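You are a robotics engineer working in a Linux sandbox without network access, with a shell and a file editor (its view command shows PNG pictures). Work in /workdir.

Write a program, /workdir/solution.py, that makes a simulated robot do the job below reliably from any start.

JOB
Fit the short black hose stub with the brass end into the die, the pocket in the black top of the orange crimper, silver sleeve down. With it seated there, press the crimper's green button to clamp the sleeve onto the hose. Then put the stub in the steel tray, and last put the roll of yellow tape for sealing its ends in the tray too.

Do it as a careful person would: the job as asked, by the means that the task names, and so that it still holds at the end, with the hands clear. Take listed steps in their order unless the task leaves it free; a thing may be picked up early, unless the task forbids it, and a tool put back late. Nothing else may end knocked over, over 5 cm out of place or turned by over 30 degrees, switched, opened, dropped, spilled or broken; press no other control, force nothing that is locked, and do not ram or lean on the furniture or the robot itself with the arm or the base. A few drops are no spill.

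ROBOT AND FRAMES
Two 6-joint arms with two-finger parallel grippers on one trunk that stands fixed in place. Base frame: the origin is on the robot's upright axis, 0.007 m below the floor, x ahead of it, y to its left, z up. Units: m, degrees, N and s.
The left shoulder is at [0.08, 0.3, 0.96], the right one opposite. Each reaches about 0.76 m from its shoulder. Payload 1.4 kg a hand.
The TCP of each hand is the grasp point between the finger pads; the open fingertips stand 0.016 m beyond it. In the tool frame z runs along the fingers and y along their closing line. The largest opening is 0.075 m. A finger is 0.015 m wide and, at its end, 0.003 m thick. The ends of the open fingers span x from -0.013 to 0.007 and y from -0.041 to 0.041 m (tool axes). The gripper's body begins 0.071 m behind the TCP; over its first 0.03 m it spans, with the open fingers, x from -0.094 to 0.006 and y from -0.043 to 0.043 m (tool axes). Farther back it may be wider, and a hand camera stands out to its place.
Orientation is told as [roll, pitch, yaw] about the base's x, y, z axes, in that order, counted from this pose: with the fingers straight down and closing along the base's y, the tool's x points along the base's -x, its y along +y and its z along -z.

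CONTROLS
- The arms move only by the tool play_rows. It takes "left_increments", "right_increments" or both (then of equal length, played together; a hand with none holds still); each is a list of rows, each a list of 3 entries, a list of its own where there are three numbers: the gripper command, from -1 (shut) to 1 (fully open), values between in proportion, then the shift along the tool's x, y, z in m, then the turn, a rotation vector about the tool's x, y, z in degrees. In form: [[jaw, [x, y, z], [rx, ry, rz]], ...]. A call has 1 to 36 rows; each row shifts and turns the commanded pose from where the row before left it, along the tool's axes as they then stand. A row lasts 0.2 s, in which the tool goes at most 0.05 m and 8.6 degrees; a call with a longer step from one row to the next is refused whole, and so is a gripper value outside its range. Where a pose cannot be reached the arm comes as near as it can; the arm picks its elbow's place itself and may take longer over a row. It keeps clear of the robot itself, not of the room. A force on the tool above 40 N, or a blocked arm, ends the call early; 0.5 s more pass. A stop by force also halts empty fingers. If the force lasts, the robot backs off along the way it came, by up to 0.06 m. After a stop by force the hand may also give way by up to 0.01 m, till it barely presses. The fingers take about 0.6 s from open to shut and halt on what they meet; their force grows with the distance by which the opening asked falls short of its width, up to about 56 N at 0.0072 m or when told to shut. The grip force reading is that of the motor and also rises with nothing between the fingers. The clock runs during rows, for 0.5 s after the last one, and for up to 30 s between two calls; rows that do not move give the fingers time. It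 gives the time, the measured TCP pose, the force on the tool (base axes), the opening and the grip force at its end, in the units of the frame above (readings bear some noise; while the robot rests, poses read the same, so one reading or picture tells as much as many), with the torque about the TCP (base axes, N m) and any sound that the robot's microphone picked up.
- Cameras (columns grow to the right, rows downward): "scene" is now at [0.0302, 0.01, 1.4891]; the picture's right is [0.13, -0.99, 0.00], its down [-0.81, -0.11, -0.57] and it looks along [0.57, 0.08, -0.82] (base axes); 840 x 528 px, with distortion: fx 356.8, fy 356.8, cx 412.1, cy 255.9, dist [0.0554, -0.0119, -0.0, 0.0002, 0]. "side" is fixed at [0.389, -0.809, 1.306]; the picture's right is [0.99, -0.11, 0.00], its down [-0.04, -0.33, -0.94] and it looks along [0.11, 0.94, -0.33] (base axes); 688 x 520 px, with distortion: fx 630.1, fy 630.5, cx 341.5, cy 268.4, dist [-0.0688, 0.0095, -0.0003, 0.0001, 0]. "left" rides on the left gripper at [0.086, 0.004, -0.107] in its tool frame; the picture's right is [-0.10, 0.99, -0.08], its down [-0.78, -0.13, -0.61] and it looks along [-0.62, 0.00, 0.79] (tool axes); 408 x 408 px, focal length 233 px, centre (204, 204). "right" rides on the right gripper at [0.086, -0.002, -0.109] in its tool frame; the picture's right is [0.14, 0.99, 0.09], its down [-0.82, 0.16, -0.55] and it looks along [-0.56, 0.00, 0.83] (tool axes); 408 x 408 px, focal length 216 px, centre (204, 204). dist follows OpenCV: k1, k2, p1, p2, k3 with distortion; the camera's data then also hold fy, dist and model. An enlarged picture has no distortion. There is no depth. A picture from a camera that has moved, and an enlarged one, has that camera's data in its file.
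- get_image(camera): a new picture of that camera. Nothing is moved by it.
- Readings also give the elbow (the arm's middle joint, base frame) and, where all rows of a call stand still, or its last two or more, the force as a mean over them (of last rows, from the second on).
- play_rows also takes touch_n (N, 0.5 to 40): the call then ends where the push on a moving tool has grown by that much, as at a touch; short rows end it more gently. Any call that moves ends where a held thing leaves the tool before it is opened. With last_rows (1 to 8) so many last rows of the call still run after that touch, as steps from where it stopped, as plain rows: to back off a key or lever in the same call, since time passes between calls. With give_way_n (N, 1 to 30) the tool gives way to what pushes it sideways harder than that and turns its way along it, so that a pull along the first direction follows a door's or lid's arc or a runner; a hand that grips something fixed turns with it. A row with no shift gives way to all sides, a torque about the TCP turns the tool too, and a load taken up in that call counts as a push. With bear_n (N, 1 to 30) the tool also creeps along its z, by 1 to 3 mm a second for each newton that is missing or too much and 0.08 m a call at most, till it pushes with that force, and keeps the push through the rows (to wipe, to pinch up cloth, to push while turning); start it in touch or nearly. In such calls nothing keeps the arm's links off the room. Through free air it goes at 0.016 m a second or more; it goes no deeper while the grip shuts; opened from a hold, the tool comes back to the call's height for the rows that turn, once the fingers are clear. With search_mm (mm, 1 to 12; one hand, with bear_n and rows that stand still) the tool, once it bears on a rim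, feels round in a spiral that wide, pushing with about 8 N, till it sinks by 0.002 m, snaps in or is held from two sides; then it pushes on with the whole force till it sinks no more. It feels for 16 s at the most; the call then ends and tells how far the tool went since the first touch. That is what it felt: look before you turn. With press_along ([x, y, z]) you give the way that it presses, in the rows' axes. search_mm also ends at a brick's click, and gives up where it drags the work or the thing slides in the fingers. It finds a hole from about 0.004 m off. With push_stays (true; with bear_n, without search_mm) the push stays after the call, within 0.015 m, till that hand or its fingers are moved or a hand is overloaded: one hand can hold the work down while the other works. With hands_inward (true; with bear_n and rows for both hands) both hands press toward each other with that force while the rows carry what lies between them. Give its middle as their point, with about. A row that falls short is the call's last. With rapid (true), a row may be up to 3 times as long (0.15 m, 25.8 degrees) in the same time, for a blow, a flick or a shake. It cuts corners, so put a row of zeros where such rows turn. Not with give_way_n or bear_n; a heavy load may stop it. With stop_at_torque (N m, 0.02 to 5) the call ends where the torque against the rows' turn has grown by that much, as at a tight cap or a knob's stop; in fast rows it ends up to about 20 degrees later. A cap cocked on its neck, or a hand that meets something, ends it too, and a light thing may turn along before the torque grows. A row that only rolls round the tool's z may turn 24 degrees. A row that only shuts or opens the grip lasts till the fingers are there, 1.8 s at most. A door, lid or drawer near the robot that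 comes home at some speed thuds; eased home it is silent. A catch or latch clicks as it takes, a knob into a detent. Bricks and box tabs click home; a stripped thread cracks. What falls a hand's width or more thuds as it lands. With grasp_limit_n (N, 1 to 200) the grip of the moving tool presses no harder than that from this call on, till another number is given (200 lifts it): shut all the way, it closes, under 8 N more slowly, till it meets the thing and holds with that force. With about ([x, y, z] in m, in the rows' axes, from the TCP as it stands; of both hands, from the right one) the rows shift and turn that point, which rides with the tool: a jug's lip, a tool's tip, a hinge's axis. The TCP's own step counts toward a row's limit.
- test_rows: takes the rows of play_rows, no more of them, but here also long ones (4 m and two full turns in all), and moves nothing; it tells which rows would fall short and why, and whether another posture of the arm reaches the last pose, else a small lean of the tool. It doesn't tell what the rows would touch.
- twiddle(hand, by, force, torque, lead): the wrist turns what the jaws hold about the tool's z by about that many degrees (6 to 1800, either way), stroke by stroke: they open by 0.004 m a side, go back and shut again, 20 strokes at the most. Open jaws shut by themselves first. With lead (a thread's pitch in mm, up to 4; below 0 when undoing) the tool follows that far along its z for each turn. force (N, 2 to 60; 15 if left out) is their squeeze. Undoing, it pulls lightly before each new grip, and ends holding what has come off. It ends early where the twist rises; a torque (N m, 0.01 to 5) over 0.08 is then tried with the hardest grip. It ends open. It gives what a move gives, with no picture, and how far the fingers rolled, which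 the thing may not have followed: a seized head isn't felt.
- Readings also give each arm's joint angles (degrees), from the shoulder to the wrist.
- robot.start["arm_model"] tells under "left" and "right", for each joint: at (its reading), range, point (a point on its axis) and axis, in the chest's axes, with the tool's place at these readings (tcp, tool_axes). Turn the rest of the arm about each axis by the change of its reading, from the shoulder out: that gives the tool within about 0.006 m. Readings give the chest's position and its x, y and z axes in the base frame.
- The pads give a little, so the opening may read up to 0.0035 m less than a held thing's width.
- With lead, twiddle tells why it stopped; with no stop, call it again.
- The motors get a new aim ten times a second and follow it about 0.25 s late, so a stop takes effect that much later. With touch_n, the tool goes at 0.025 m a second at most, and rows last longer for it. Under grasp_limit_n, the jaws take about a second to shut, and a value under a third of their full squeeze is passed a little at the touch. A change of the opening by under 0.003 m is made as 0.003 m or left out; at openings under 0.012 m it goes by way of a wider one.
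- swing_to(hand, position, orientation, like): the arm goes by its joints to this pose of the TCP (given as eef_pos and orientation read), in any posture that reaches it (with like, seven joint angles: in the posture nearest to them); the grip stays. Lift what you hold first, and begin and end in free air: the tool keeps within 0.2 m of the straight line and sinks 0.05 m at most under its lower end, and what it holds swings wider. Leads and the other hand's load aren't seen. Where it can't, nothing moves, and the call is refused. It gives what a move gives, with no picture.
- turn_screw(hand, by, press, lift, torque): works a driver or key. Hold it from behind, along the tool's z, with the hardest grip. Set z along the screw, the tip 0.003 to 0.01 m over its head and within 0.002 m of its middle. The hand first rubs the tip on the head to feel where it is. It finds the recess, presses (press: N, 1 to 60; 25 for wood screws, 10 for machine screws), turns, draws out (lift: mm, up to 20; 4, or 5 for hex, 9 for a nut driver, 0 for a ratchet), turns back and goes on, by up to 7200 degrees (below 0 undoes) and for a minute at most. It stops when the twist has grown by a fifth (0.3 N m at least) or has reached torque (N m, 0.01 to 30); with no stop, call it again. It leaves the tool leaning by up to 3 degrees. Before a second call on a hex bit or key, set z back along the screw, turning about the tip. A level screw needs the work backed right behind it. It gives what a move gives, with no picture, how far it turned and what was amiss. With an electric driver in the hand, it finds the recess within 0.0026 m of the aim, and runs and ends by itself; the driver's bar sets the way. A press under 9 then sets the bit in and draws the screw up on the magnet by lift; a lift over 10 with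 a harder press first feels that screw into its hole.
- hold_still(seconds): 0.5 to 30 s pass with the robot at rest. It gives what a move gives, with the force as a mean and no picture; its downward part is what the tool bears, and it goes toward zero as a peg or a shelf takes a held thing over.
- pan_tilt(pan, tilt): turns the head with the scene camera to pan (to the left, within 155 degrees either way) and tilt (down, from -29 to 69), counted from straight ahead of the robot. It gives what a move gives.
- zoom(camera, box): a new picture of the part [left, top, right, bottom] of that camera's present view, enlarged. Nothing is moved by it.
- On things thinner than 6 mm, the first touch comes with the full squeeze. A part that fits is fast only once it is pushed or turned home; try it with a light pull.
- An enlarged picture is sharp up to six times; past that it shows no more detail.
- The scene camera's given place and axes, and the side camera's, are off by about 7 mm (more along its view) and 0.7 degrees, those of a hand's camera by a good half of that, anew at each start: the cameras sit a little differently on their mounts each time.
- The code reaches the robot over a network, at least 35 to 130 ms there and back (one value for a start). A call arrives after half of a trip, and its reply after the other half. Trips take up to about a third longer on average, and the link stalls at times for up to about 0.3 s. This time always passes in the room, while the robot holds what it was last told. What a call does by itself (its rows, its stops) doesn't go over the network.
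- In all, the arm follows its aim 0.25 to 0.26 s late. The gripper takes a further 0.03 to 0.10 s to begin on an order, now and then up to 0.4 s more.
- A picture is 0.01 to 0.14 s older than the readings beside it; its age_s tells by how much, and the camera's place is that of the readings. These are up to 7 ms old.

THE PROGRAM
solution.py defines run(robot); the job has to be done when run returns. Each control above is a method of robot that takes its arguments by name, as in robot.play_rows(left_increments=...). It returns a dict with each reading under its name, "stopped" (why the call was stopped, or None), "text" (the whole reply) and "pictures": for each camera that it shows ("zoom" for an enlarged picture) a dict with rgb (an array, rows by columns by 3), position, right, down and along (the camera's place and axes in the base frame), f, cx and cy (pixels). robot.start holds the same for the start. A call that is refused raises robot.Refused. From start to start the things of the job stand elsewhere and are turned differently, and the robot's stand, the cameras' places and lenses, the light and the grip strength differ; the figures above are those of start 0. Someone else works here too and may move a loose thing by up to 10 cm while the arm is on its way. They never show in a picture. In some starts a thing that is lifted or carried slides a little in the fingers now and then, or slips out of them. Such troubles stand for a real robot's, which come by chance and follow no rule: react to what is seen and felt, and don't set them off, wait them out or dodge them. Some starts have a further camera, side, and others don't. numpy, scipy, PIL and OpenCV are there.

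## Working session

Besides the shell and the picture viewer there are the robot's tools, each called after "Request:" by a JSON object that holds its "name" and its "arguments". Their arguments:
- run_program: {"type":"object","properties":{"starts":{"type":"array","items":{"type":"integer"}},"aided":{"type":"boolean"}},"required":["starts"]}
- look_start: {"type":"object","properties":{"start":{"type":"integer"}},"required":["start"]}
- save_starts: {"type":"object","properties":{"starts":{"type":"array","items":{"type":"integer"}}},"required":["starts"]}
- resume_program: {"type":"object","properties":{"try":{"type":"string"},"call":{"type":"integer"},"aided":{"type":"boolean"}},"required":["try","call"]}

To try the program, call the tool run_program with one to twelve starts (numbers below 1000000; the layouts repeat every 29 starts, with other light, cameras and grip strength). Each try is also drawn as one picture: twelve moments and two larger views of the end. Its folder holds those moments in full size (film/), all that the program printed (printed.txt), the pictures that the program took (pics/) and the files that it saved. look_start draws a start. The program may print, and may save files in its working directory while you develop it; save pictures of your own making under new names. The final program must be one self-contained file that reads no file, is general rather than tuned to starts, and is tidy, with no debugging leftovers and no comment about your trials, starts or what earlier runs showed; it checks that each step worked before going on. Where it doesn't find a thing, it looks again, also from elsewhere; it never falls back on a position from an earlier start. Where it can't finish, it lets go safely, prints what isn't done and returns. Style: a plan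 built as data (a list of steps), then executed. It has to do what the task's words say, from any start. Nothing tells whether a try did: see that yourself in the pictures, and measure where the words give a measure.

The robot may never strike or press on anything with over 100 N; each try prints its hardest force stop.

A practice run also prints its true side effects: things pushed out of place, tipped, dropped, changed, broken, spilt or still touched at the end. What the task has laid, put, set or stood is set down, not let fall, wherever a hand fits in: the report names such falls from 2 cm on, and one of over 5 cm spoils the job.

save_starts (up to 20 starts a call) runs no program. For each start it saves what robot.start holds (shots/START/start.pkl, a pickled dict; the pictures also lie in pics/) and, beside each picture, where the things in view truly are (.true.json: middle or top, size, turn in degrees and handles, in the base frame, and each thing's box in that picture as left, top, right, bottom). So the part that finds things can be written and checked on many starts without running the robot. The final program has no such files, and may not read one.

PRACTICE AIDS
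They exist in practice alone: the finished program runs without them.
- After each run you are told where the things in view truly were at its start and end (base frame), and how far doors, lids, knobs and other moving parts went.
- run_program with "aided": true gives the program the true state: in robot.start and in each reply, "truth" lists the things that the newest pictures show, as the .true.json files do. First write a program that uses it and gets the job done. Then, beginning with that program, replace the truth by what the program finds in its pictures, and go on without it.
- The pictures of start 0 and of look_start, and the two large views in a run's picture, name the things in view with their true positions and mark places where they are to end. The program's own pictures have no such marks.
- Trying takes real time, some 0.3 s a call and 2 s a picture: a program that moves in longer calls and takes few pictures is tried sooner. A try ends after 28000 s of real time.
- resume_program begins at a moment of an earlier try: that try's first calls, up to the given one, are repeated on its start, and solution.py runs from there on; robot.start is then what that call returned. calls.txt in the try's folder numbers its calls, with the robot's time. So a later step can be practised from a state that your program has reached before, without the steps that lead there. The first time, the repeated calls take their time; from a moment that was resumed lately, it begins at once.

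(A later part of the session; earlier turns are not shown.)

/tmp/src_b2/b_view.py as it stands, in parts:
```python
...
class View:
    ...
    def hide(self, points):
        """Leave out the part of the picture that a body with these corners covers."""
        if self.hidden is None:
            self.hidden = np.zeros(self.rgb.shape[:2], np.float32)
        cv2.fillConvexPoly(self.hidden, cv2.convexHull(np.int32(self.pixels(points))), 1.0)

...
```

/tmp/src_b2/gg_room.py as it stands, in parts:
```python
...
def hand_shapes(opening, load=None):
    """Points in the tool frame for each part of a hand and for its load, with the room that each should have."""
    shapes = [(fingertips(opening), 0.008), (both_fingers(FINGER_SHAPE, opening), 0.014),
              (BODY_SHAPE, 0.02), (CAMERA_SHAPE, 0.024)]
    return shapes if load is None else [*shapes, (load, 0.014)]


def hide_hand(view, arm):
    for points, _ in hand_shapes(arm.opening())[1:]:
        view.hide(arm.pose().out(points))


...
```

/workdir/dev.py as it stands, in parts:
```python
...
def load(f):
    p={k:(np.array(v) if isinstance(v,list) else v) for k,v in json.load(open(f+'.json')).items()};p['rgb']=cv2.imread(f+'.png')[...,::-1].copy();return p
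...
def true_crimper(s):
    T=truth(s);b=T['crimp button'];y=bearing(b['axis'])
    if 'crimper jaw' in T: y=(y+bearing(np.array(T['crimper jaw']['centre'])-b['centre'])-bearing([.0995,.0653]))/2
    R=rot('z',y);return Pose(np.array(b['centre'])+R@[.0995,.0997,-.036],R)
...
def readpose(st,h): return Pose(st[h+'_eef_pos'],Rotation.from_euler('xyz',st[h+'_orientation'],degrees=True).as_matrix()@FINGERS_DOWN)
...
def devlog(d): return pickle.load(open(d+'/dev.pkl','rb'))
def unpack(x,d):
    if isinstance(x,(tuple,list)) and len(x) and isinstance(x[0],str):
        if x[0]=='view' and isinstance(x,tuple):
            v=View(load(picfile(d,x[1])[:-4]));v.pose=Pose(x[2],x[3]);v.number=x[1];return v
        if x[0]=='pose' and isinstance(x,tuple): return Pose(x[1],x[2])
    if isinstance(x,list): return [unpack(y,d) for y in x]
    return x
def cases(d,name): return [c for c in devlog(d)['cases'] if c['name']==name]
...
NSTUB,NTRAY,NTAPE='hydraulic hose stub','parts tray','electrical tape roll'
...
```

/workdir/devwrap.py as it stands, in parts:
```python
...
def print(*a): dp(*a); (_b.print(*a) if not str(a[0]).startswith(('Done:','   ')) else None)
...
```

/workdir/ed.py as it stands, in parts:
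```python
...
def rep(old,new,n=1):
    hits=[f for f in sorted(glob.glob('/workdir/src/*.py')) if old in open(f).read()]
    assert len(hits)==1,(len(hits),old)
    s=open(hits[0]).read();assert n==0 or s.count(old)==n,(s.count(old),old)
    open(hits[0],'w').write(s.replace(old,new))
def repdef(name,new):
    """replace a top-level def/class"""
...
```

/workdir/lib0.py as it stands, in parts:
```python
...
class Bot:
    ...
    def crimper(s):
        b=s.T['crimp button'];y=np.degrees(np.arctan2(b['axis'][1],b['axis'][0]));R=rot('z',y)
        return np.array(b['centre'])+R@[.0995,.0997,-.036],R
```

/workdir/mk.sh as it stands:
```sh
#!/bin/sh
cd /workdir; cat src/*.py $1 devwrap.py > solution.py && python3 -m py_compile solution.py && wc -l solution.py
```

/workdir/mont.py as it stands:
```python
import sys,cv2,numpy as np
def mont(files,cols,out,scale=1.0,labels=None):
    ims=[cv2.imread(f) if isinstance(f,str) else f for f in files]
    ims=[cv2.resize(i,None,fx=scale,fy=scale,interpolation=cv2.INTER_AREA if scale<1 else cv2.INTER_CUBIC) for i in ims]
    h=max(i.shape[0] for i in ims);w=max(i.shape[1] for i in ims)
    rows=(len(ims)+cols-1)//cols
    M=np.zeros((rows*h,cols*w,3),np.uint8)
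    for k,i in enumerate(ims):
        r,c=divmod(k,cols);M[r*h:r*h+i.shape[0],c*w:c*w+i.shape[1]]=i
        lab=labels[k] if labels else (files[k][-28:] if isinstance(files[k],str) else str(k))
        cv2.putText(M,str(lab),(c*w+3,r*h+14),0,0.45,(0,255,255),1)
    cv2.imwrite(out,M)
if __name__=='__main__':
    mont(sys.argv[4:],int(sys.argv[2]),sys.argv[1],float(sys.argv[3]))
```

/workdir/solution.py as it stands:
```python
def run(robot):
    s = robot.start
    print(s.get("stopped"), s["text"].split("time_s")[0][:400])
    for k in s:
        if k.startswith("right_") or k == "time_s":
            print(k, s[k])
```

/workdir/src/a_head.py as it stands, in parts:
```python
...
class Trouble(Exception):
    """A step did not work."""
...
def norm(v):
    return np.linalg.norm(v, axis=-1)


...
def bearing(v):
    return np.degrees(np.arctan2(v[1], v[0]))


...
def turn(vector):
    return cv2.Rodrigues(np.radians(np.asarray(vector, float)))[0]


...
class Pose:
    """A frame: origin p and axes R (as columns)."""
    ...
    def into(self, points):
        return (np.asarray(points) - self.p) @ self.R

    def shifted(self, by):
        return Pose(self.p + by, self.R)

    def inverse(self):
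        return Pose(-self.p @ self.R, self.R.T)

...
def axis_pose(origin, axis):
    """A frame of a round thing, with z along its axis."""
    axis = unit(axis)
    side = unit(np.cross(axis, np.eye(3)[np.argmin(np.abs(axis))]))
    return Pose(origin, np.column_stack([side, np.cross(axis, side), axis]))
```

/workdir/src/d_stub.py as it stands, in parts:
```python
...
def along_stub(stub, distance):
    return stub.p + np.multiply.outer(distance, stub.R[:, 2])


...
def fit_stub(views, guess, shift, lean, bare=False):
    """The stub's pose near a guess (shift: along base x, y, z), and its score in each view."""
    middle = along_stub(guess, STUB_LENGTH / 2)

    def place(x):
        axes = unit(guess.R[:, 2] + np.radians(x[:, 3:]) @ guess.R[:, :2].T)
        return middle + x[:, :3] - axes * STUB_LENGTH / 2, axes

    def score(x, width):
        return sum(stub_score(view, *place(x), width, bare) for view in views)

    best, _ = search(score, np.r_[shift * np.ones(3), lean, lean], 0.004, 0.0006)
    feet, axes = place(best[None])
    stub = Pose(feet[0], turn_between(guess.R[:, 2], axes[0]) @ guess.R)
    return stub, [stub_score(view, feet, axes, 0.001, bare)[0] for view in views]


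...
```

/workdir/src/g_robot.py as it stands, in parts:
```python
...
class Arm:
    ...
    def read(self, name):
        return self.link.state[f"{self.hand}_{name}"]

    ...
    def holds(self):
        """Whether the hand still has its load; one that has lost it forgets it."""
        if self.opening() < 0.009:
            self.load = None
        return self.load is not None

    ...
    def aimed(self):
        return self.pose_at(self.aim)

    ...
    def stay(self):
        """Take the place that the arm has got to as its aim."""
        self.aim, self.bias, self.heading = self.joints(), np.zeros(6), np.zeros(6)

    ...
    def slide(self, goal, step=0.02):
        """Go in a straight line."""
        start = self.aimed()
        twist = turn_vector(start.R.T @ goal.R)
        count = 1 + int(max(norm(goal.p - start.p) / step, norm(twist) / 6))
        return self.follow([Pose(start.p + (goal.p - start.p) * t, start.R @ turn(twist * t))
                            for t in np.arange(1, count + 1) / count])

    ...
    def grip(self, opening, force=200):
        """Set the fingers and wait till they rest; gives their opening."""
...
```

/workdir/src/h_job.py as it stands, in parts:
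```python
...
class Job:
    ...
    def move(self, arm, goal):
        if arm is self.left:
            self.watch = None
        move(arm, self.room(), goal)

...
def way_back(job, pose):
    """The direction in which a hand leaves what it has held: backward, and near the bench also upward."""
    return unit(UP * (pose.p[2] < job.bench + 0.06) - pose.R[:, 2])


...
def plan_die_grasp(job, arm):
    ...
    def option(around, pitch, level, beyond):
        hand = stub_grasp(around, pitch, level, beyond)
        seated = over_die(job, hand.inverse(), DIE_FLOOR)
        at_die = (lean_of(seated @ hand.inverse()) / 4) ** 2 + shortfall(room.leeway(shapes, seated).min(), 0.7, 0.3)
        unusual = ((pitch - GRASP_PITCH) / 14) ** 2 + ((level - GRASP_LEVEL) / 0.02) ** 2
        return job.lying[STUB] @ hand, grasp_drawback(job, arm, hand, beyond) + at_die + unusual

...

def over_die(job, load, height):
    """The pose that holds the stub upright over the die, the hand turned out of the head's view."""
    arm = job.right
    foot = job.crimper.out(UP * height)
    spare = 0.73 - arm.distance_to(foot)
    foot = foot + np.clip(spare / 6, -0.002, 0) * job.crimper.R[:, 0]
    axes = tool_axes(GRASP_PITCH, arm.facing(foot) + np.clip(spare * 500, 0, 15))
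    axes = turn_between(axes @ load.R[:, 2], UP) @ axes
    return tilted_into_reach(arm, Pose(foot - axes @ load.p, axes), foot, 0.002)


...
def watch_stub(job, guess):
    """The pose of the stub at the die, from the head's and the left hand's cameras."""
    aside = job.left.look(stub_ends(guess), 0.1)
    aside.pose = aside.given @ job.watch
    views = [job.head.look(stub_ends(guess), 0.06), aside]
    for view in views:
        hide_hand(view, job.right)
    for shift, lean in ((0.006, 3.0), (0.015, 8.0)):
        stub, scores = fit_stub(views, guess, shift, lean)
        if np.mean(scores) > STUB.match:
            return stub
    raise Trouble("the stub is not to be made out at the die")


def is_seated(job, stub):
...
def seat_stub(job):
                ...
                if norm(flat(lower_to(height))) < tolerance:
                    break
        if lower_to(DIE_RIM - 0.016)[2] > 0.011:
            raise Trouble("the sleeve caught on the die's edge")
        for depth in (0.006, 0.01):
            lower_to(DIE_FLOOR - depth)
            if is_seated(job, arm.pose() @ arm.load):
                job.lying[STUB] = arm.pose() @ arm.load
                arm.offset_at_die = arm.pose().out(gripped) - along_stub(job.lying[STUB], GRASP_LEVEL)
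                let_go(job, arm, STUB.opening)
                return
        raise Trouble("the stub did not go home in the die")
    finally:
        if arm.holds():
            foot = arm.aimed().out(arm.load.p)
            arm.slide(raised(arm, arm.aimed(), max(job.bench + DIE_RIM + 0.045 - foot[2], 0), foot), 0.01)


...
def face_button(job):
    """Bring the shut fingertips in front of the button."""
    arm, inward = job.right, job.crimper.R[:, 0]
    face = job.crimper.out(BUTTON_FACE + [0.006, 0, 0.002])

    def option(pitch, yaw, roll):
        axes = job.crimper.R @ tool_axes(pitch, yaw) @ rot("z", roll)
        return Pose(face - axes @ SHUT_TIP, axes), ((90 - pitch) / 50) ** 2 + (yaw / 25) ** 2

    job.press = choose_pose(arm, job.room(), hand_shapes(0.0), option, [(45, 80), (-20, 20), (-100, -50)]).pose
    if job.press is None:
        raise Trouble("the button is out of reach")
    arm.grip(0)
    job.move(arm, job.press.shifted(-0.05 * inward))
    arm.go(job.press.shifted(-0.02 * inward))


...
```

```bash
cd /workdir && for d in 033_start292 034_start321; do sed -n '/Done: find the tray/,/Done: see that the stub is seated/p' runs/$d/dev.txt | cut -c1-150; done; sed -n 1,60p src/f_arm.py; grep -n "DIE_\|^CRIMPER\|^JAW" src/c_crimper.py | head; python3 - <<'E'
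import os;os.chdir('/workdir')
exec(open('dev.py').read())
for s in range(29):
    try: c=true_crimper(s);print(s,np.round(c.p,3),round(norm(c.p[:2]-[.06,-.3]),3),end=' | ')
    except Exception as e: pass
E
```

```text
Done: find the tray, the tape and the stub.
   [33] choose_pose 12.1s right pitch 77 q [ 15.   13.6 123.9 -39.7  -4.3   6.1] reach 126 leeway [0.5 3.6 3.9] cost 1.3
   [37] fit_stub 0.1s score [0.66] foot [-242.6   55.9    5.5] lean 0.5 (true None) err [nan nan nan]
   [40] fit_stub 0.1s score [0.68] foot [-242.9   56.     6.4] lean 0.6 (true None) err [nan nan nan]
   [44] grip 0.017 lag [ 0.5  0.2 -1.1]
   [46] fit_stub 0.1s score [0.66] foot [-245.5   54.9   76.3] lean 1.2 (true None) err [nan nan nan]
   [46] fit_stub 0.1s score [0.66] foot [-247.1   54.5   76.4] lean 1.9 (true None) err [nan nan nan]
   [46] slid 1.5 mid [19.7  0.2  6. ] axis [-97.8   0.8 -20.7] open 0.017
Done: pick up the stub.
   [48] align_to_crimper 0.0s 0.95
   [49] fit_stub 0.1s score [0.67] foot [-246.9   54.6   76.2] lean 1.8 (true None) err [nan nan nan]
   [49] fit_stub 0.1s score [0.67] foot [-247.    54.5   76.3] lean 1.9 (true None) err [nan nan nan]
   [49] slid 1.4 mid [20.   0.4  5.4] axis [-98.    1.3 -19.7] open 0.017
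   [51] fit_stub 0.1s score [0.66] foot [ -3.8  -1.3 140.1] lean 9.9 (true None) err [nan nan nan]
   [51] fit_stub 0.1s score [0.66] foot [ -3.   -1.2 140.3] lean 10.2 (true None) err [nan nan nan]
   [51] slid 0.8 mid [19.8  0.   5. ] axis [-98.    0.9 -19.6] open 0.017
   [58] fit_stub 0.3s score [0.47, 0.58] foot [-10.1   3.8 114.2] lean 11.0 (true None) err [nan nan nan]
   [65] fit_stub 0.3s score [0.47, 0.61] foot [ -1.1   0.5 127.3] lean 14.4 (true None) err [nan nan nan]
   [72] fit_stub 0.3s score [0.47, 0.6] foot [-3.6 -0.6 96. ] lean 11.0 (true None) err [nan nan nan]
   [75] fit_stub 0.3s score [0.41, 0.57] foot [-2.9 -1.7 76.6] lean 9.0 (true None) err [nan nan nan]
   [78] fit_stub 0.3s score [0.39, 0.52] foot [-0.9 -2.2 62.5] lean 9.5 (true None) err [nan nan nan]
     offset [13.8 -4.7 11.7] q2 27
   [78] let_go lag [-0.2 -0.3  9. ] F [-1.1, 0.3, 0.3] true height nan tilt None
     moved [nan nan nan]
Done: seat the stub in the die.
   [81] choose_pose 0.5s right pitch 72 q [ -0.7  45.3  90.6 -32.2  10.1 -69.8] reach 115 leeway [0.9 0.9 1. ] cost 0.2
   [82] grip 0.0 lag [ 0.8 -1.  -2.4]
Done: bring the hand to the button.
   [87] fit_stub 0.3s score [0.64, 0.67] foot [-1.  -0.1 58.5] lean 0.8 (true None) err [nan nan nan]
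Done: see that the stub is seated.
Done: find the tray, the tape and the stub.
   [33] choose_pose 13.7s right pitch 78 q [ 14.7  13.8 123.2 -39.4  -3.7   5.4] reach 128 leeway [0.5 3.5 3.9] cost 2.0
   [37] fit_stub 0.1s score [0.68] foot [-242.5   57.1    5.3] lean 1.0 (true 0) err [-3.9 -1.1 -0.7]
   [40] fit_stub 0.1s score [0.68] foot [-243.8   57.5    5.2] lean 1.1 (true 0) err [-5.  -1.1 -0.8]
   [44] grip 0.0169 lag [-0.1  0.5 -0.1]
   [46] fit_stub 0.1s score [0.67] foot [-244.8   56.3   72.9] lean 0.6 (true 1) err [-3.9 -0.6  0.9]
   [46] fit_stub 0.1s score [0.67] foot [-244.1   56.4   72.9] lean 0.8 (true 1) err [-3.5 -0.5  0.9]
   [46] slid 3.7 mid [21.5  0.2  8.1] axis [-97.6  -0.2 -22. ] open 0.0169
Done: pick up the stub.
   [48] align_to_crimper 0.1s 0.94
   [49] fit_stub 0.1s score [0.67] foot [-244.8   56.3   72.9] lean 0.5 (true 1) err [-3.9 -0.5  0.9]
   [49] fit_stub 0.1s score [0.67] foot [-245.    56.4   73. ] lean 0.5 (true 1) err [-4.  -0.6  0.9]
   [49] slid 0.2 mid [21.4  0.3  8.1] axis [-97.5  -0.1 -22. ] open 0.0169
   [51] fit_stub 0.1s score [0.66] foot [ -4.8  -0.3 138.3] lean 11.7 (true 9) err [ 8.2 -1.3  8.8]
   [51] fit_stub 0.1s score [0.66] foot [ -4.3  -0.3 138.4] lean 11.9 (true 9) err [ 8.4 -1.2  8.8]
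   [51] slid 0.7 mid [22.   0.3  7.8] axis [-97.5  -0.1 -22.1] open 0.0169
   [58] fit_stub 0.3s score [0.42, 0.58] foot [-14.4  -0.7 113.6] lean 8.3 (true 8) err [-1.1  1.2 -1.1]
   [65] fit_stub 0.3s score [0.42, 0.57] foot [ -4.1   3.  118.7] lean 10.6 (true 11) err [ 0.2  0.4 -1.5]
   [72] fit_stub 0.3s score [0.42, 0.6] foot [ -0.6  -0.5 103.6] lean 9.7 (true 11) err [ 1.  -0.1 -1.5]
   [75] fit_stub 0.3s score [0.39, 0.57] foot [-3.9 -4.5 80.6] lean 7.2 (true 8) err [ 0.2 -0.5 -2. ]
   [78] fit_stub 0.3s score [0.34, 0.53] foot [ 0.9 -1.8 60.8] lean 7.8 (true 8) err [-1.1  1.1 -0.9]
     offset [8.1 0.8 8.3] q2 30
   [78] let_go lag [ 0.6 -1.1  3.8] F [-6.1, -1.5, -0.4] true height 136.0 tilt 8
     moved [11.  1. -1.]
Done: seat the stub in the die.
   [81] choose_pose 0.5s right pitch 71 q [ -0.7  45.1  89.4 -30.    9.9 -69.8] reach 110 leeway [0.9 1.  1. ] cost 0.2
   [82] grip 0.0 lag [ 0.1 -0.4 -3.1]
Done: bring the hand to the button.
   [90] fit_stub 0.3s score [0.67, 0.67] foot [ 1.9 -2.3 58.9] lean 1.1 (true 0) err [-0.5 -0.4 -1.2]
Done: see that the stub is seated.


# ---------------------------------------------------------------- kinematics

UPPER_ARM = 0.264
FOREARM = np.array([0.245, 0.0, 0.060])
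SHOULDER_LINK = np.array([0.020, 0.0, 0.0])
WRIST_LINK = np.array([0.074, 0.0, 0.0])
TOOL_LINK = np.array([0.044, 0.0, 0.1663])
JOINT_LOW = np.array([-140, -80, 17, -86, -86, -115])
JOINT_HIGH = np.array([140, 112, 166, 86, 86, 115])
FULL_OPENING = 0.075
FINGERTIP = 0.016
FINGER_BACK = np.array([-0.845, 0.0, 0.535])    # normal of a finger's slanting edge
FINGER_OUTLINE = np.array([
    [-0.0295, 0.0002, -0.020], [-0.0226, 0.0002, -0.008], [-0.0143, 0.0002, 0.004],
    [-0.0046, 0.0002, 0.014], [0.007, 0.0002, 0.014], [0.007, 0.0026, 0.014],
    [0.007, 0.0058, -0.004], [0.007, 0.0078, -0.014], [0.007, 0.0146, -0.030]])


def forward(q):
    """Tool pose for six joint angles, from the arm's upright axis at shoulder height."""
    R = rot("z", q[0])
    p = R @ SHOULDER_LINK
    for angle, link in ((q[1], UP * UPPER_ARM), (q[2] - 90, FOREARM), (q[3], WRIST_LINK)):
        R = R @ rot("y", angle)
        p = p + R @ link
    R = R @ rot("z", q[4]) @ rot("x", q[5]) @ rot("y", 90)
    return Pose(p + R @ TOOL_LINK, R)


def inverse(pose):
    """Joint angles for a tool pose, and the reach that is left (below 0: too far)."""
    wrist = pose.out(-TOOL_LINK)
    swing = bearing(wrist)
    wrist, fingers = rot("z", -swing) @ wrist, rot("z", -swing) @ pose.R[:, 2]
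    dip = np.degrees(np.arctan2(-fingers[2], fingers[0]))
    aside = np.degrees(np.arcsin(np.clip(fingers[1], -1, 1)))
    out, _, up = wrist - rot("y", dip) @ WRIST_LINK - SHOULDER_LINK
    span, lower = np.hypot(out, up), norm(FOREARM)
    bend = np.arccos(np.clip((span ** 2 - UPPER_ARM ** 2 - lower ** 2) / (2 * UPPER_ARM * lower), -1, 0.995))
    lift = np.degrees(np.arctan2(out, up) - np.arctan2(lower * np.sin(bend), UPPER_ARM + lower * np.cos(bend)))
    elbow = np.degrees(bend + np.arctan2(FOREARM[2], FOREARM[0]))
    rest = (rot("z", swing) @ rot("y", dip) @ rot("z", aside)).T @ pose.R @ rot("y", -90)
    roll = np.degrees(np.arctan2(rest[2, 1], rest[1, 1]))
    return np.array([swing, lift, elbow, dip - lift - elbow + 90, aside, roll]), UPPER_ARM + lower - span


def levers(q):
    """Level distance to the tool from each joint that lifts it."""
    spans = np.array([UPPER_ARM, 0.252, 0.24]) * np.sin(np.radians(np.cumsum(q[1:4]) - [0, 14, 0]))
    return np.r_[0, np.cumsum(spans[::-1])[::-1], 0, 0]


def fit_mount(view, opening):
    """A hand camera's true pose in the tool frame (given as view.pose), from the open fingers."""
    corners = FINGER_OUTLINE + [0, opening / 2, 0]
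    points, ways = [], []
    for side in (1, -1):
        for a, b in zip(corners * [1, side, 1], corners[1:] * [1, side, 1]):
6:DIE_FLOOR = 0.060
7:DIE_RIM = 0.095
38:CRIMPER = [
158:    track = crimper.out([[[x, y, DIE_RIM - 0.002] for x in (-0.008, -0.006, 0.006, 0.008)]
0 [ 0.707 -0.205  0.887] 0.654 | 1 [ 0.705 -0.041  0.889] 0.695 | 2 [ 0.824 -0.205  0.878] 0.77 | 3 [ 0.731 -0.104  0.872] 0.699 | 4 [ 0.693 -0.104  0.87 ] 0.663 | 5 [ 0.709 -0.155  0.885] 0.665 | 6 [ 0.721 -0.091  0.874] 0.694 | 7 [ 0.668 -0.226  0.886] 0.612 | 8 [ 0.708 -0.095  0.87 ] 0.68 | 9 [ 0.697 -0.074  0.879] 0.676 | 10 [ 0.78  -0.19   0.888] 0.729 | 11 [ 0.663 -0.048  0.881] 0.654 | 12 [ 0.697 -0.139  0.888] 0.657 | 13 [ 0.738 -0.067  0.873] 0.717 | 14 [ 0.721 -0.167  0.882] 0.674 | 15 [ 0.706 -0.179  0.878] 0.657 | 16 [ 0.712 -0.094  0.88 ] 0.684 | 17 [ 0.668 -0.179  0.889] 0.62 | 18 [ 0.683 -0.031  0.888] 0.679 | 
```

```bash
cd /workdir && cat ed.py && python3 - <<'E'
from ed import *
rep("np.r_[shift * np.ones(3), lean, lean], 0.004, 0.0006)\n    feet, axes = place","np.r_[shift * np.ones(3), lean * np.ones(2)], 0.004, 0.0006)\n    feet, axes = place")
rep('''"""The stub's pose near a guess (shift: along base x, y, z), and its score in each view."""''',
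    '''"""The stub's pose near a guess (shift: along base x, y, z; lean: toward its x, y), and its score in each view."""''')
rep('''        hide_hand(view, job.right)
    for shift, lean in ((0.006, 3.0), (0.015, 8.0)):
        stub, scores = fit_stub(views, guess, shift, lean)
''','''        hide_hand(view, job.right)
    freedom = np.ones(2)
    if job.right.holds():    # it cannot lean toward a finger
        guess = guess @ Pose(np.zeros(3), rot("z", bearing(job.right.load.R[1])))
        freedom[0] = 0.15
    for shift, lean in ((0.006, 3.0), (0.015, 8.0)):
        stub, scores = fit_stub(views, guess, shift, lean * freedom)
''')
E
cat > t23.py <<'E'
from dev import *
np.set_printoptions(precision=1)
for d in sys.argv[1:]:
    d='runs/'+d;L=devlog(d);prev=None;print(d)
    for c in cases(d,'fit_stub'):
        if not(len(c['args'][0])==2 and c['args'][2]==0.006 and c['args'][3]==3.0): continue
        st=[e[3] for e in L['log'] if e[0]<=c['n'] and 'right_eef_pos' in e[3]][-1]
        if not .012<st['right_gripper_width']<.022: continue
        H=readpose(st,'right');R=H.R;C=unpack(c['crimper'],d)
        V,g=unpack(c['args'][:2],d);s=unpack(c['result'],d)[0]
        for v in V:
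            for P,_ in hand_shapes(.017)[1:]: v.hide(H.shifted(along_stub(g,.093)-H.p).out(P))
        if prev is not None:
            a=g.R[:,2]+R[:,1]*(prev-g.R[:,2]@R[:,1]);g=axis_pose(g.p,a)
        g=g@Pose(np.zeros(3),rot('z',bearing(g.R.T@R[:,1])))
        n,sc=fit_stub(V,g,0.006,np.array([.45,3]));prev=n.R[:,2]@R[:,1]
        t=c['truth'].get(NSTUB,[np.full(3,np.nan)])[0]
        print('  old %.1f new %.1f'%(np.degrees(s.R[:,2]@R[:,1]),np.degrees(prev)),np.round(sc,2).tolist(),C.into(s.p)*1e3,C.into(n.p)*1e3,'err',(along_stub(s,.075)-t)*1e3,(along_stub(n,.075)-t)*1e3)
E
python3 t23.py 036_start24 036_start53 033_start295 029_start129 031_start242 032_start184 033_start290 033_start297
```

```text
import glob
def rep(old,new,n=1):
    hits=[f for f in sorted(glob.glob('/workdir/src/*.py')) if old in open(f).read()]
    assert len(hits)==1,(len(hits),old)
    s=open(hits[0]).read();assert n==0 or s.count(old)==n,(s.count(old),old)
    open(hits[0],'w').write(s.replace(old,new))
def repdef(name,new):
    """replace a top-level def/class"""
    import re
    for f in sorted(glob.glob('/workdir/src/*.py')):
        s=open(f).read();m=re.search(r'^(def|class) '+name+r'\b.*?(?=^\n\n\S|\Z)',s,re.S|re.M)
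        if m:
            new=new.strip('\n')
            s=s[:m.start()]+new+'\n'+s[m.end():] if new else s[:m.start()]+s[m.end():].lstrip('\n')
            open(f,'w').write(s.rstrip('\n')+'\n');return
    raise KeyError(name)
runs/036_start24
  old 1.4 new 0.7 [0.45, 0.66] [-10.4  -3.5 116.9] [-11.1  -3.1 117. ] err [-0.5  0.2 -1.2] [-0.1 -0.1 -1.1]
  old 3.7 new 1.2 [0.43, 0.63] [ -0.2  -1.9 148.6] [ -1.2  -0.9 148.1] err [-2.6  1.9 -0.4] [-1.2  0.2 -0.6]
  old 10.7 new 1.2 [0.46, 0.61] [  2.8  -0.1 110.2] [  1.3   2.  107. ] err [-6.9  7.8  0.9] [-0.2 -0.  -1.3]
  old 2.0 new 1.8 [0.49, 0.59] [-2.   0.7 96.5] [-2.5  1.3 96.6] err [-0.2  0.7 -0.5] [-0.4  1.1 -0.4]
  old 1.2 new 1.8 [0.43, 0.58] [ 2.  -2.4 75.5] [ 1.9 -2.1 75.8] err [-0.1 -0.7 -1.6] [-0.9  0.1 -1.3]
  old 0.8 new 1.9 [0.4, 0.6] [ 0.6 -2.4 58.2] [-0.9 -0.3 59.7] err [ 0.1 -1.5 -1.8] [-2.3  1.6 -0.3]
runs/036_start53
  old 0.7 new -0.2 [0.45, 0.64] [ -5.3  -1.7 118.2] [ -5.7  -1.4 118.2] err [-0.1  0.1 -1. ] [ 0.6 -0.4 -1. ]
  old 0.7 new 0.4 [0.43, 0.67] [ -1.3  -0.4 101.4] [ -1.6  -0.2 101.3] err [-0.4 -0.  -0.7] [-0.4 -0.  -0.8]
  old 3.3 new 0.3 [0.4, 0.6] [ 0.9 -0.3 75.5] [ 1.3  0.5 74.2] err [-2.2  1.5 -0.7] [ 0.2 -1.  -1.8]
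  old 3.0 new 0.3 [0.39, 0.59] [ 3.6  0.1 60.3] [ 4.   1.  59.4] err [-2.5  1.6  0.2] [-0.3 -0.4 -0.7]
runs/033_start295
  old 0.7 new 0.8 [0.4, 0.57] [ -5.   -1.7 118.9] [ -5.   -1.8 119. ] err [nan nan nan] [nan nan nan]
  old 0.9 new 1.1 [0.38, 0.58] [  0.2  -0.9 102.7] [  0.4  -0.9 102.5] err [nan nan nan] [nan nan nan]
  old 4.4 new 1.0 [0.37, 0.57] [ 0.6 -3.1 80. ] [-0.4 -1.3 79.2] err [nan nan nan] [nan nan nan]
  old 8.1 new 1.0 [0.35, 0.54] [ 2.2 -1.  61.5] [ 1.2  0.8 59.1] err [nan nan nan] [nan nan nan]
runs/029_start129
  old 1.5 new 1.2 [0.41, 0.58] [  5.3   5.6 125.3] [  4.8   5.8 125.4] err [nan nan nan] [nan nan nan]
  old 2.5 new 1.3 [0.43, 0.62] [ 9.2 -0.2 92.6] [ 9.1  0.3 91.7] err [nan nan nan] [nan nan nan]
  old 2.0 new 1.3 [0.43, 0.65] [ -5.5   0.8 107.1] [ -6.2   1.2 106.9] err [nan nan nan] [nan nan nan]
  old 2.0 new 1.4 [0.45, 0.63] [  0.4   0.8 114. ] [  0.2   1.1 114. ] err [nan nan nan] [nan nan nan]
  old -0.1 new 1.2 [0.43, 0.63] [-0.9  0.8 82. ] [-0.3  0.1 81.8] err [nan nan nan] [nan nan nan]
  old -3.1 new 0.9 [0.37, 0.6] [ 0.7 -2.2 58.3] [ 1.5 -5.2 58.4] err [nan nan nan] [nan nan nan]
runs/031_start242
  old -2.9 new -2.1 [0.43, 0.6] [ -7.9  -6.8 116.6] [ -7.7  -6.9 116.8] err [ 0.8 -0.8 -1.6] [ 0.3  0.  -1.5]
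  old -0.7 new -2.1 [0.37, 0.63] [  0.   -2.8 122.2] [  0.4  -2.8 121.4] err [-1.3  1.5 -0.5] [ 0.2 -0.2 -1.2]
  old 3.7 new -2.1 [0.4, 0.65] [ -0.1   0.7 126.6] [ -2.6   3.2 125.4] err [-2.6  3.6 -0.7] [ 0.1 -0.3 -1.2]
  old 0.3 new -2.0 [0.41, 0.56] [-1.2  1.5 80.1] [-2.8  3.1 79.9] err [-0.9  1.1 -1.2] [-0.3  0.2 -1.5]
  old -2.9 new -2.5 [0.38, 0.53] [ 2.7  1.1 58.7] [ 3.   0.8 58.7] err [ 0.7 -0.8 -2.4] [ 0.5 -0.5 -2.4]
runs/032_start184
  old 1.2 new -2.0 [0.45, 0.61] [ -4.8  -7.5 115.5] [ -7.8  -5.8 115.2] err [-1.1  2.  -1.2] [-0.4  0.5 -1.1]
  old 2.0 new -1.9 [0.43, 0.65] [ -0.7  -0.5 128.2] [ -2.5   1.8 127.6] err [-2.   2.4 -0.8] [-0.7  0.4 -1.2]
  old 2.0 new -1.5 [0.43, 0.67] [ -0.3  -2.  123.5] [ -1.6   0.2 123.1] err [-1.9  2.4 -0.4] [-0.7  0.6 -0.7]
  old -1.4 new -1.6 [0.48, 0.62] [ 1.6 -0.4 89. ] [ 1.8 -0.3 88.8] err [-1.2  1.5 -1.4] [-1.4  1.2 -1.7]
  old -1.1 new -1.3 [0.38, 0.56] [-1.4 -4.  59.8] [-0.6 -4.1 59.5] err [-0.8  1.8 -0.2] [-0.7  1.2 -0.5]
runs/033_start290
  old 1.1 new -2.4 [0.44, 0.6] [ -1.5  -1.8 119.4] [ -3.9   0.5 118.9] err [nan nan nan] [nan nan nan]
  old 1.0 new -2.3 [0.46, 0.63] [  0.9   0.  102.1] [ -0.9   2.1 102.1] err [nan nan nan] [nan nan nan]
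  old 0.6 new -2.3 [0.44, 0.59] [-0.3 -0.3 76.3] [-1.9  2.  76.2] err [nan nan nan] [nan nan nan]
  old 0.0 new -2.1 [0.4, 0.55] [ 1.7  0.  59.4] [ 1.3  1.6 59.1] err [nan nan nan] [nan nan nan]
runs/033_start297
  old -3.2 new -7.0 [0.45, 0.59] [ -0.8  -3.  120.9] [ -2.8  -0.8 120.1] err [nan nan nan] [nan nan nan]
  old -3.0 new -7.1 [0.45, 0.59] [  1.1  -1.3 101.5] [ -1.    1.4 101.1] err [nan nan nan] [nan nan nan]
  old -5.3 new -7.0 [0.45, 0.59] [ 0.4  0.7 83.1] [-0.2  1.4 83. ] err [nan nan nan] [nan nan nan]
  old -4.9 new -6.6 [0.39, 0.54] [ 4.  -2.4 59.4] [ 4.3 -1.6 58.8] err [nan nan nan] [nan nan nan]
```

```bash
cd /workdir && python3 - <<'E'
from ed import *
repdef('let_go','''
def let_go(job, arm, opening, distance=0.06):
    """Hand the load's weight over, open the fingers and draw them back."""
    arm.load = None
    arm.stay()
    arm.slide(arm.aimed())
    arm.grip(opening)
    arm.slide(arm.aimed().shifted(distance * way_back(job, arm.aimed())), 0.012)
''')
rep('''along_stub(job.lying[STUB], GRASP_LEVEL)
                let_go(job, arm, STUB.opening)''','''along_stub(job.lying[STUB], GRASP_LEVEL)
                let_go(job, arm, STUB.opening, 0.09)''')
rep('''    arm.grip(0)
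    job.move(arm, job.press''','''    if arm.grip(0) > 0.005:
        let_go(job, arm, STUB.opening)
        raise Trouble("something was still between the fingers")
    job.move(arm, job.press''')
rep('''def over_die(job, load, height):''','''def over_die(job, load, height, reserve=0.002):''')
rep('''Pose(foot - axes @ load.p, axes), foot, 0.002)''','''Pose(foot - axes @ load.p, axes), foot, reserve)''')
rep('''over_die(job, hand.inverse(), DIE_FLOOR)''','''over_die(job, hand.inverse(), DIE_FLOOR, reserve=0.009)''')
E
cat > e13.py <<'E'


# experiment: tip the stub in the die before the first release
_real_let_go=let_go
_staged=[]
def let_go(job,arm,opening,distance=0.06):
    if distance>0.07 and not _staged:
        _staged.append(1)
        way=[180,225,270,315,0,90][int(job.crimper.p[0]*1e5)%6]
        foot=job.lying[STUB].p
        T=turn(13*np.cross(UP,job.crimper.R@rot('z',way)[:,0]))
        P=arm.aimed()
        print('STAGED lean toward',way)
        arm.slide(Pose(foot+T@(P.p-foot)+UP*.004,T@P.R),0.005)
    _real_let_go(job,arm,opening,distance)
E
./mk.sh e13.py
```

```text
2202 solution.py
```

Request:
{"name": "run_program", "arguments": {"starts": [309,310,311,312,313,314,315,350], "aided": true}}

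```text
start 309: the program ran to its end; ended at 314 s after 218 calls; force stops 0; side effects: none; picture: runs/041_start309/film.png
truly, at the start (base frame, m): hydraulic hose stub middle [0.445, -0.052, 0.956], turned -98.0 degrees; crimp button middle [0.571, -0.216, 0.912], slid to -0.0 (shut 0.0, open 0.004); parts tray middle [0.442, 0.154, 0.893], turned 67.0 degrees; electrical tape roll middle [0.537, 0.39, 0.885], turned 142.0 degrees; rusty brake rotor middle [0.471, -0.642, 0.893], turned 133.0 degrees; crimper jaw middle [0.674, -0.157, 0.954], slid to 0.0 (shut 0.0, open 0.018); wheel spacer middle [0.708, 0.376, 0.883], turned 127.0 degrees
truly, at the end (base frame, m): hydraulic hose stub middle [0.427, 0.12, 0.891], turned -159.0 degrees; crimp button middle [0.571, -0.216, 0.912], slid to -0.0 (shut 0.0, open 0.004); parts tray middle [0.442, 0.155, 0.893], turned 67.0 degrees; electrical tape roll middle [0.474, 0.2, 0.889], turned 105.0 degrees; rusty brake rotor middle [0.471, -0.642, 0.893], turned 133.0 degrees; drill chuck middle [0.666, 0.58, 1.167], turned to 0.0 degrees (shut 0.0, open 360.0); drill press switch middle [0.603, 0.584, 1.346], turned to -0.0 degrees (shut 0.0, open 90.0); drill quill middle [0.666, 0.58, 1.291], slid to -0.0 (shut 0.0, open 0.085)
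truly, parts that move: crimp button slides from 0 (shut) to 4 (open) mm: -0 at the start, -0 to 4 on the way, -0 at the end; crimper jaw slides from 0 (shut) to 18 (open) mm: 0 at the start, 0 to 14.2 on the way, 0.7 at the end; drill chuck turns from 0 (shut) to 360 (open) degrees: 0 at the start, 0 to 0 on the way, 0 at the end; drill press switch turns from 0 (shut) to 90 (open) degrees: -0 at the start, -0 to -0 on the way, -0 at the end; drill quill slides from 0 (shut) to 85 (open) mm: -0 at the start, -0 to -0 on the way, -0 at the end; drill feed lever turns from 0 (shut) to 85 (open) degrees: -0 at the start, -0 to -0 on the way, -0 at the end
STAGED lean toward 225
Could not see that the stub is seated: the stub does not stand straight in the die.
calls 218 time 312.5

start 310: the program ran to its end; ended at 337 s after 225 calls; force stops 0; side effects: none; picture: runs/041_start310/film.png
truly, at the start (base frame, m): hydraulic hose stub middle [0.464, -0.125, 0.968], turned -90.0 degrees; crimper die top [0.7, -0.207, 0.947], turned -96.0 degrees; crimp button middle [0.59, -0.295, 0.923], slid to -0.0 (shut 0.0, open 0.004); parts tray middle [0.499, 0.071, 0.904], turned 50.0 degrees; electrical tape roll middle [0.521, 0.29, 0.896], turned 167.0 degrees; rusty brake rotor middle [0.48, -0.629, 0.905], turned 26.0 degrees; wheel spacer middle [0.783, 0.211, 0.895], turned 94.0 degrees; crimper jaw middle [0.696, -0.242, 0.966], slid to 0.0 (shut 0.0, open 0.018)
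truly, at the end (base frame, m): hydraulic hose stub middle [0.476, 0.039, 0.902], turned -172.0 degrees; crimper die top [0.7, -0.207, 0.947], turned -96.0 degrees; crimp button middle [0.59, -0.295, 0.923], slid to -0.0 (shut 0.0, open 0.004); parts tray middle [0.498, 0.071, 0.904], turned 50.0 degrees; electrical tape roll middle [0.522, 0.118, 0.9], turned 143.0 degrees; rusty brake rotor middle [0.48, -0.629, 0.905], turned 26.0 degrees
truly, parts that move: crimp button slides from 0 (shut) to 4 (open) mm: -0 at the start, -0 to 2.9 on the way, -0 at the end; crimper jaw slides from 0 (shut) to 18 (open) mm: 0 at the start, 0 to 14.2 on the way, 0.7 at the end; drill chuck turns from 0 (shut) to 360 (open) degrees: 0 at the start, 0 to 0 on the way, 0 at the end; drill press switch turns from 0 (shut) to 90 (open) degrees: 0 at the start, 0 to 0 on the way, 0 at the end; drill quill slides from 0 (shut) to 85 (open) mm: -0 at the start, -0 to -0 on the way, -0 at the end
STAGED lean toward 180
Could not see that the stub is seated: the stub does not stand straight in the die.
Could not pick up the tape: the roll slipped out of the fingers.
calls 225 time 335.2

start 311: the program ran to its end; ended at 388 s after 272 calls; force stops 0; side effects: none; picture: runs/041_start311/film.png
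truly, at the start (base frame, m): hydraulic hose stub middle [0.56, -0.119, 0.965], turned -89.0 degrees; crimp button middle [0.708, -0.262, 0.92], slid to -0.0 (shut 0.0, open 0.004); parts tray middle [0.565, 0.118, 0.902], turned -85.0 degrees; electrical tape roll middle [0.547, 0.341, 0.894], turned 10.0 degrees; wheel spacer middle [0.792, 0.297, 0.892], turned 89.0 degrees; rusty brake rotor middle [0.701, -0.592, 0.902], turned 64.0 degrees; crimper jaw middle [0.803, -0.191, 0.963], slid to 0.0 (shut 0.0, open 0.018)
truly, at the end (base frame, m): hydraulic hose stub middle [0.592, 0.11, 0.9], turned 33.0 degrees; crimp button middle [0.708, -0.262, 0.92], slid to -0.0 (shut 0.0, open 0.004); parts tray middle [0.564, 0.118, 0.902], turned -85.0 degrees; electrical tape roll middle [0.541, 0.078, 0.898], turned -18.0 degrees; drill chuck middle [0.696, 0.538, 1.176], turned to 0.0 degrees (shut 0.0, open 360.0)
truly, parts that move: crimp button slides from 0 (shut) to 4 (open) mm: -0 at the start, -0 to 4 on the way, -0 at the end; crimper jaw slides from 0 (shut) to 18 (open) mm: 0 at the start, 0 to 13.9 on the way, 0.7 at the end; drill press switch turns from 0 (shut) to 90 (open) degrees: 0 at the start, 0 to 0 on the way, 0 at the end; drill chuck turns from 0 (shut) to 360 (open) degrees: 0 at the start, 0 to 0 on the way, 0 at the end; drill quill slides from 0 (shut) to 85 (open) mm: -0 at the start, -0 to -0 on the way, -0 at the end
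STAGED lean toward 315
Could not see that the stub is seated: the stub does not stand straight in the die.
Could not pick up the stub: the fingers missed the stub.
calls 272 time 385.9

start 312: the program ran to its end; ended at 342 s after 236 calls; force stops 0; side effects: none; picture: runs/041_start312/film.png
truly, at the start (base frame, m): hydraulic hose stub middle [0.49, -0.007, 0.966], turned -85.0 degrees; crimp button middle [0.644, -0.147, 0.921], slid to -0.0 (shut 0.0, open 0.004); parts tray middle [0.473, 0.195, 0.902], turned 97.0 degrees; electrical tape roll middle [0.43, 0.442, 0.894], turned -118.0 degrees; rusty brake rotor middle [0.682, -0.548, 0.903], turned 148.0 degrees; wheel spacer middle [0.667, 0.42, 0.893], turned 105.0 degrees; crimper jaw middle [0.735, -0.071, 0.964], slid to 0.0 (shut 0.0, open 0.018)
truly, at the end (base frame, m): hydraulic hose stub middle [0.474, 0.177, 0.9], turned -151.0 degrees; crimp button middle [0.644, -0.147, 0.921], slid to -0.0 (shut 0.0, open 0.004); parts tray middle [0.474, 0.197, 0.902], turned 97.0 degrees; electrical tape roll middle [0.492, 0.268, 0.898], turned -101.0 degrees; drill chuck middle [0.591, 0.652, 1.176], turned to 0.0 degrees (shut 0.0, open 360.0); drill press switch middle [0.529, 0.645, 1.355], turned to 0.0 degrees (shut 0.0, open 90.0); drill quill middle [0.591, 0.652, 1.3], slid to -0.0 (shut 0.0, open 0.085)
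truly, parts that move: crimp button slides from 0 (shut) to 4 (open) mm: -0 at the start, -0 to 3.9 on the way, -0 at the end; crimper jaw slides from 0 (shut) to 18 (open) mm: 0 at the start, 0 to 14.2 on the way, 0.7 at the end; drill chuck turns from 0 (shut) to 360 (open) degrees: 0 at the start, 0 to 0 on the way, 0 at the end; drill press switch turns from 0 (shut) to 90 (open) degrees: 0 at the start, 0 to 0 on the way, 0 at the end; drill quill slides from 0 (shut) to 85 (open) mm: -0 at the start, -0 to -0 on the way, -0 at the end
STAGED lean toward 90
Could not see that the stub is seated: the stub does not stand straight in the die.
Could not pick up the stub: the stub is no longer where it was.
calls 236 time 340.0

start 313: the program ran to its end; ended at 287 s after 196 calls; force stops 0; side effects: none; picture: runs/041_start313/film.png
truly, at the start (base frame, m): hydraulic hose stub middle [0.428, -0.022, 0.965], turned -93.0 degrees; crimper die top [0.673, -0.075, 0.944], turned -89.0 degrees; crimp button middle [0.575, -0.176, 0.92], slid to -0.0 (shut 0.0, open 0.004); parts tray middle [0.486, 0.242, 0.901], turned 79.0 degrees; electrical tape roll middle [0.426, 0.452, 0.893], turned 102.0 degrees; wheel spacer middle [0.639, 0.403, 0.892], turned 111.0 degrees; rusty brake rotor middle [0.52, -0.601, 0.902], turned 59.0 degrees; crimper jaw middle [0.673, -0.109, 0.963], slid to 0.0 (shut 0.0, open 0.018)
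truly, at the end (base frame, m): hydraulic hose stub middle [0.515, 0.233, 0.9], turned 18.0 degrees; crimp button middle [0.575, -0.176, 0.92], slid to -0.0 (shut 0.0, open 0.004); parts tray middle [0.485, 0.243, 0.901], turned 78.0 degrees; electrical tape roll middle [0.455, 0.189, 0.897], turned 54.0 degrees; rusty brake rotor middle [0.52, -0.601, 0.902], turned 59.0 degrees; drill chuck middle [0.604, 0.624, 1.176], turned to 0.0 degrees (shut 0.0, open 360.0); drill press switch middle [0.542, 0.624, 1.354], turned to 0.0 degrees (shut 0.0, open 90.0); drill quill middle [0.604, 0.624, 1.299], slid to -0.0 (shut 0.0, open 0.085); wheel spacer middle [0.639, 0.403, 0.892], turned 111.0 degrees
truly, parts that move: crimp button slides from 0 (shut) to 4 (open) mm: -0 at the start, -0 to 4 on the way, -0 at the end; crimper jaw slides from 0 (shut) to 18 (open) mm: 0 at the start, 0 to 14.2 on the way, 0.7 at the end; drill chuck turns from 0 (shut) to 360 (open) degrees: 0 at the start, 0 to 0 on the way, 0 at the end; drill press switch turns from 0 (shut) to 90 (open) degrees: 0 at the start, 0 to 0 on the way, 0 at the end; drill quill slides from 0 (shut) to 85 (open) mm: -0 at the start, -0 to -0 on the way, -0 at the end; drill feed lever turns from 0 (shut) to 85 (open) degrees: -0 at the start, -0 to -0 on the way, -0 at the end
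STAGED lean toward 180
Could not see that the stub is seated: the stub does not stand straight in the die.
calls 196 time 285.1

start 314: the program ran to its end; ended at 315 s after 208 calls; force stops 0; side effects: none; picture: runs/041_start314/film.png
truly, at the start (base frame, m): hydraulic hose stub middle [0.484, -0.005, 0.958], turned -92.0 degrees; crimper die top [0.732, -0.035, 0.937], turned -84.0 degrees; crimp button middle [0.644, -0.145, 0.913], slid to -0.0 (shut 0.0, open 0.004); parts tray middle [0.489, 0.197, 0.894], turned 100.0 degrees; electrical tape roll middle [0.396, 0.482, 0.886], turned 25.0 degrees; rusty brake rotor middle [0.668, -0.564, 0.895], turned 71.0 degrees; crimper jaw middle [0.735, -0.069, 0.956], slid to 0.0 (shut 0.0, open 0.018); wheel spacer middle [0.737, 0.386, 0.885], turned 62.0 degrees
truly, at the end (base frame, m): hydraulic hose stub middle [0.498, 0.192, 0.892], turned 29.0 degrees; crimp button middle [0.644, -0.145, 0.913], slid to -0.0 (shut 0.0, open 0.004); parts tray middle [0.489, 0.197, 0.894], turned 99.0 degrees; electrical tape roll middle [0.473, 0.131, 0.89], turned -29.0 degrees; drill chuck middle [0.595, 0.654, 1.168], turned to 0.0 degrees (shut 0.0, open 360.0); drill press switch middle [0.533, 0.648, 1.347], turned to -0.0 degrees (shut 0.0, open 90.0); drill quill middle [0.595, 0.654, 1.292], slid to -0.0 (shut 0.0, open 0.085)
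truly, parts that move: crimp button slides from 0 (shut) to 4 (open) mm: -0 at the start, -0 to 4 on the way, -0 at the end; crimper jaw slides from 0 (shut) to 18 (open) mm: 0 at the start, 0 to 13.6 on the way, 0.6 at the end; drill chuck turns from 0 (shut) to 360 (open) degrees: 0 at the start, 0 to 0 on the way, 0 at the end; drill press switch turns from 0 (shut) to 90 (open) degrees: -0 at the start, -0 to -0 on the way, -0 at the end; drill quill slides from 0 (shut) to 85 (open) mm: -0 at the start, -0 to -0 on the way, -0 at the end; drill feed lever turns from 0 (shut) to 85 (open) degrees: -0 at the start, -0 to -0 on the way, -0 at the end
STAGED lean toward 90
Could not see that the stub is seated: the stub does not stand straight in the die.
calls 208 time 312.7

start 315: the program ran to its end; ended at 302 s after 215 calls; force stops 0; side effects: none; picture: runs/041_start315/film.png
truly, at the start (base frame, m): hydraulic hose stub middle [0.413, -0.054, 0.966], turned -93.0 degrees; crimper die top [0.651, -0.121, 0.945], turned -94.0 degrees; crimp button middle [0.545, -0.214, 0.921], slid to -0.0 (shut 0.0, open 0.004); parts tray middle [0.428, 0.131, 0.902], turned -88.0 degrees; electrical tape roll middle [0.496, 0.369, 0.894], turned 131.0 degrees; rusty brake rotor middle [0.448, -0.535, 0.903], turned 54.0 degrees; wheel spacer middle [0.683, 0.384, 0.893], turned 28.0 degrees
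truly, at the end (base frame, m): hydraulic hose stub middle [0.415, 0.111, 0.9], turned -155.0 degrees; crimper die top [0.651, -0.121, 0.945], turned -94.0 degrees; crimp button middle [0.545, -0.214, 0.921], slid to -0.0 (shut 0.0, open 0.004); parts tray middle [0.426, 0.135, 0.902], turned -87.0 degrees; electrical tape roll middle [0.445, 0.185, 0.898], turned 111.0 degrees; rusty brake rotor middle [0.448, -0.535, 0.903], turned 54.0 degrees; drill chuck middle [0.636, 0.582, 1.176], turned to 0.0 degrees (shut 0.0, open 360.0); drill press switch middle [0.574, 0.586, 1.355], turned to 0.0 degrees (shut 0.0, open 90.0); drill quill middle [0.636, 0.582, 1.3], slid to -0.0 (shut 0.0, open 0.085)
truly, parts that move: crimp button slides from 0 (shut) to 4 (open) mm: -0 at the start, -0 to 4 on the way, -0 at the end; drill chuck turns from 0 (shut) to 360 (open) degrees: 0 at the start, 0 to 0 on the way, 0 at the end; drill press switch turns from 0 (shut) to 90 (open) degrees: 0 at the start, 0 to 0 on the way, 0 at the end; drill quill slides from 0 (shut) to 85 (open) mm: -0 at the start, -0 to -0 on the way, -0 at the end; drill feed lever turns from 0 (shut) to 85 (open) degrees: -0 at the start, -0 to -0 on the way, -0 at the end; crimper jaw slides from 0 (shut) to 18 (open) mm: 0 at the start, 0 to 13.5 on the way, 0.8 at the end
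STAGED lean toward 90
Could not see that the stub is seated: the stub does not stand straight in the die.
calls 215 time 300.2

start 350: the program ran to its end; ended at 476 s after 246 calls; force stops 0; side effects: none; picture: runs/041_start350/film.png
truly, at the start (base frame, m): hydraulic hose stub middle [0.58, -0.174, 0.959], turned -86.0 degrees; crimp button middle [0.736, -0.315, 0.914], slid to -0.0 (shut 0.0, open 0.004); parts tray middle [0.579, 0.058, 0.895], turned -151.0 degrees; electrical tape roll middle [0.54, 0.239, 0.887], turned 54.0 degrees; wheel spacer middle [0.751, 0.287, 0.886], turned 134.0 degrees; crimper jaw middle [0.828, -0.239, 0.957], slid to 0.0 (shut 0.0, open 0.018); drill chuck middle [0.686, 0.485, 1.169], turned to 0.0 degrees (shut 0.0, open 360.0)
truly, at the end (base frame, m): hydraulic hose stub middle [0.807, -0.232, 1.007], turned -100.0 degrees; crimp button middle [0.736, -0.315, 0.914], slid to -0.0 (shut 0.0, open 0.004); parts tray middle [0.579, 0.058, 0.895], turned -151.0 degrees; electrical tape roll middle [0.54, 0.239, 0.887], turned 54.0 degrees; drill press switch middle [0.624, 0.478, 1.348], turned to 0.0 degrees (shut 0.0, open 90.0); drill chuck middle [0.686, 0.485, 1.169], turned to 0.0 degrees (shut 0.0, open 360.0)
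truly, parts that move: crimp button slides from 0 (shut) to 4 (open) mm: -0 at the start, -0 to -0 on the way, -0 at the end; crimper jaw slides from 0 (shut) to 18 (open) mm: 0 at the start, 0 to 0 on the way, -0 at the end; drill chuck turns from 0 (shut) to 360 (open) degrees: 0 at the start, 0 to 0 on the way, 0 at the end; drill press switch turns from 0 (shut) to 90 (open) degrees: 0 at the start, 0 to 0 on the way, 0 at the end; drill quill slides from 0 (shut) to 85 (open) mm: -0 at the start, -0 to -0 on the way, -0 at the end; drill feed lever turns from 0 (shut) to 85 (open) degrees: -0 at the start, -0 to -0 on the way, -0 at the end
STAGED lean toward 315
Could not see that the stub is seated: the stub does not stand straight in the die.
Could not pick up the stub: the fingers missed the stub.
Could not pick up the stub: the fingers missed the stub.
Could not pick up the stub: the fingers missed the stub.
Could not pick up the stub: the fingers missed the stub.
Could not pick up the stub: the fingers missed the stub.
Could not pick up the stub: the fingers missed the stub.
Not done: pick up the stub; seat the stub in the die; bring the hand to the button; see that the stub is seated; press the green button; see that the stub stayed seated; take the clamped stub; lay the stub in the tray; see that the stub is in the tray; find the tape and bring it in reach; pick up the tape; lay the tape in the tray; see that the tape is in the tray; clear the hands.
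calls 246 time 476.2
```

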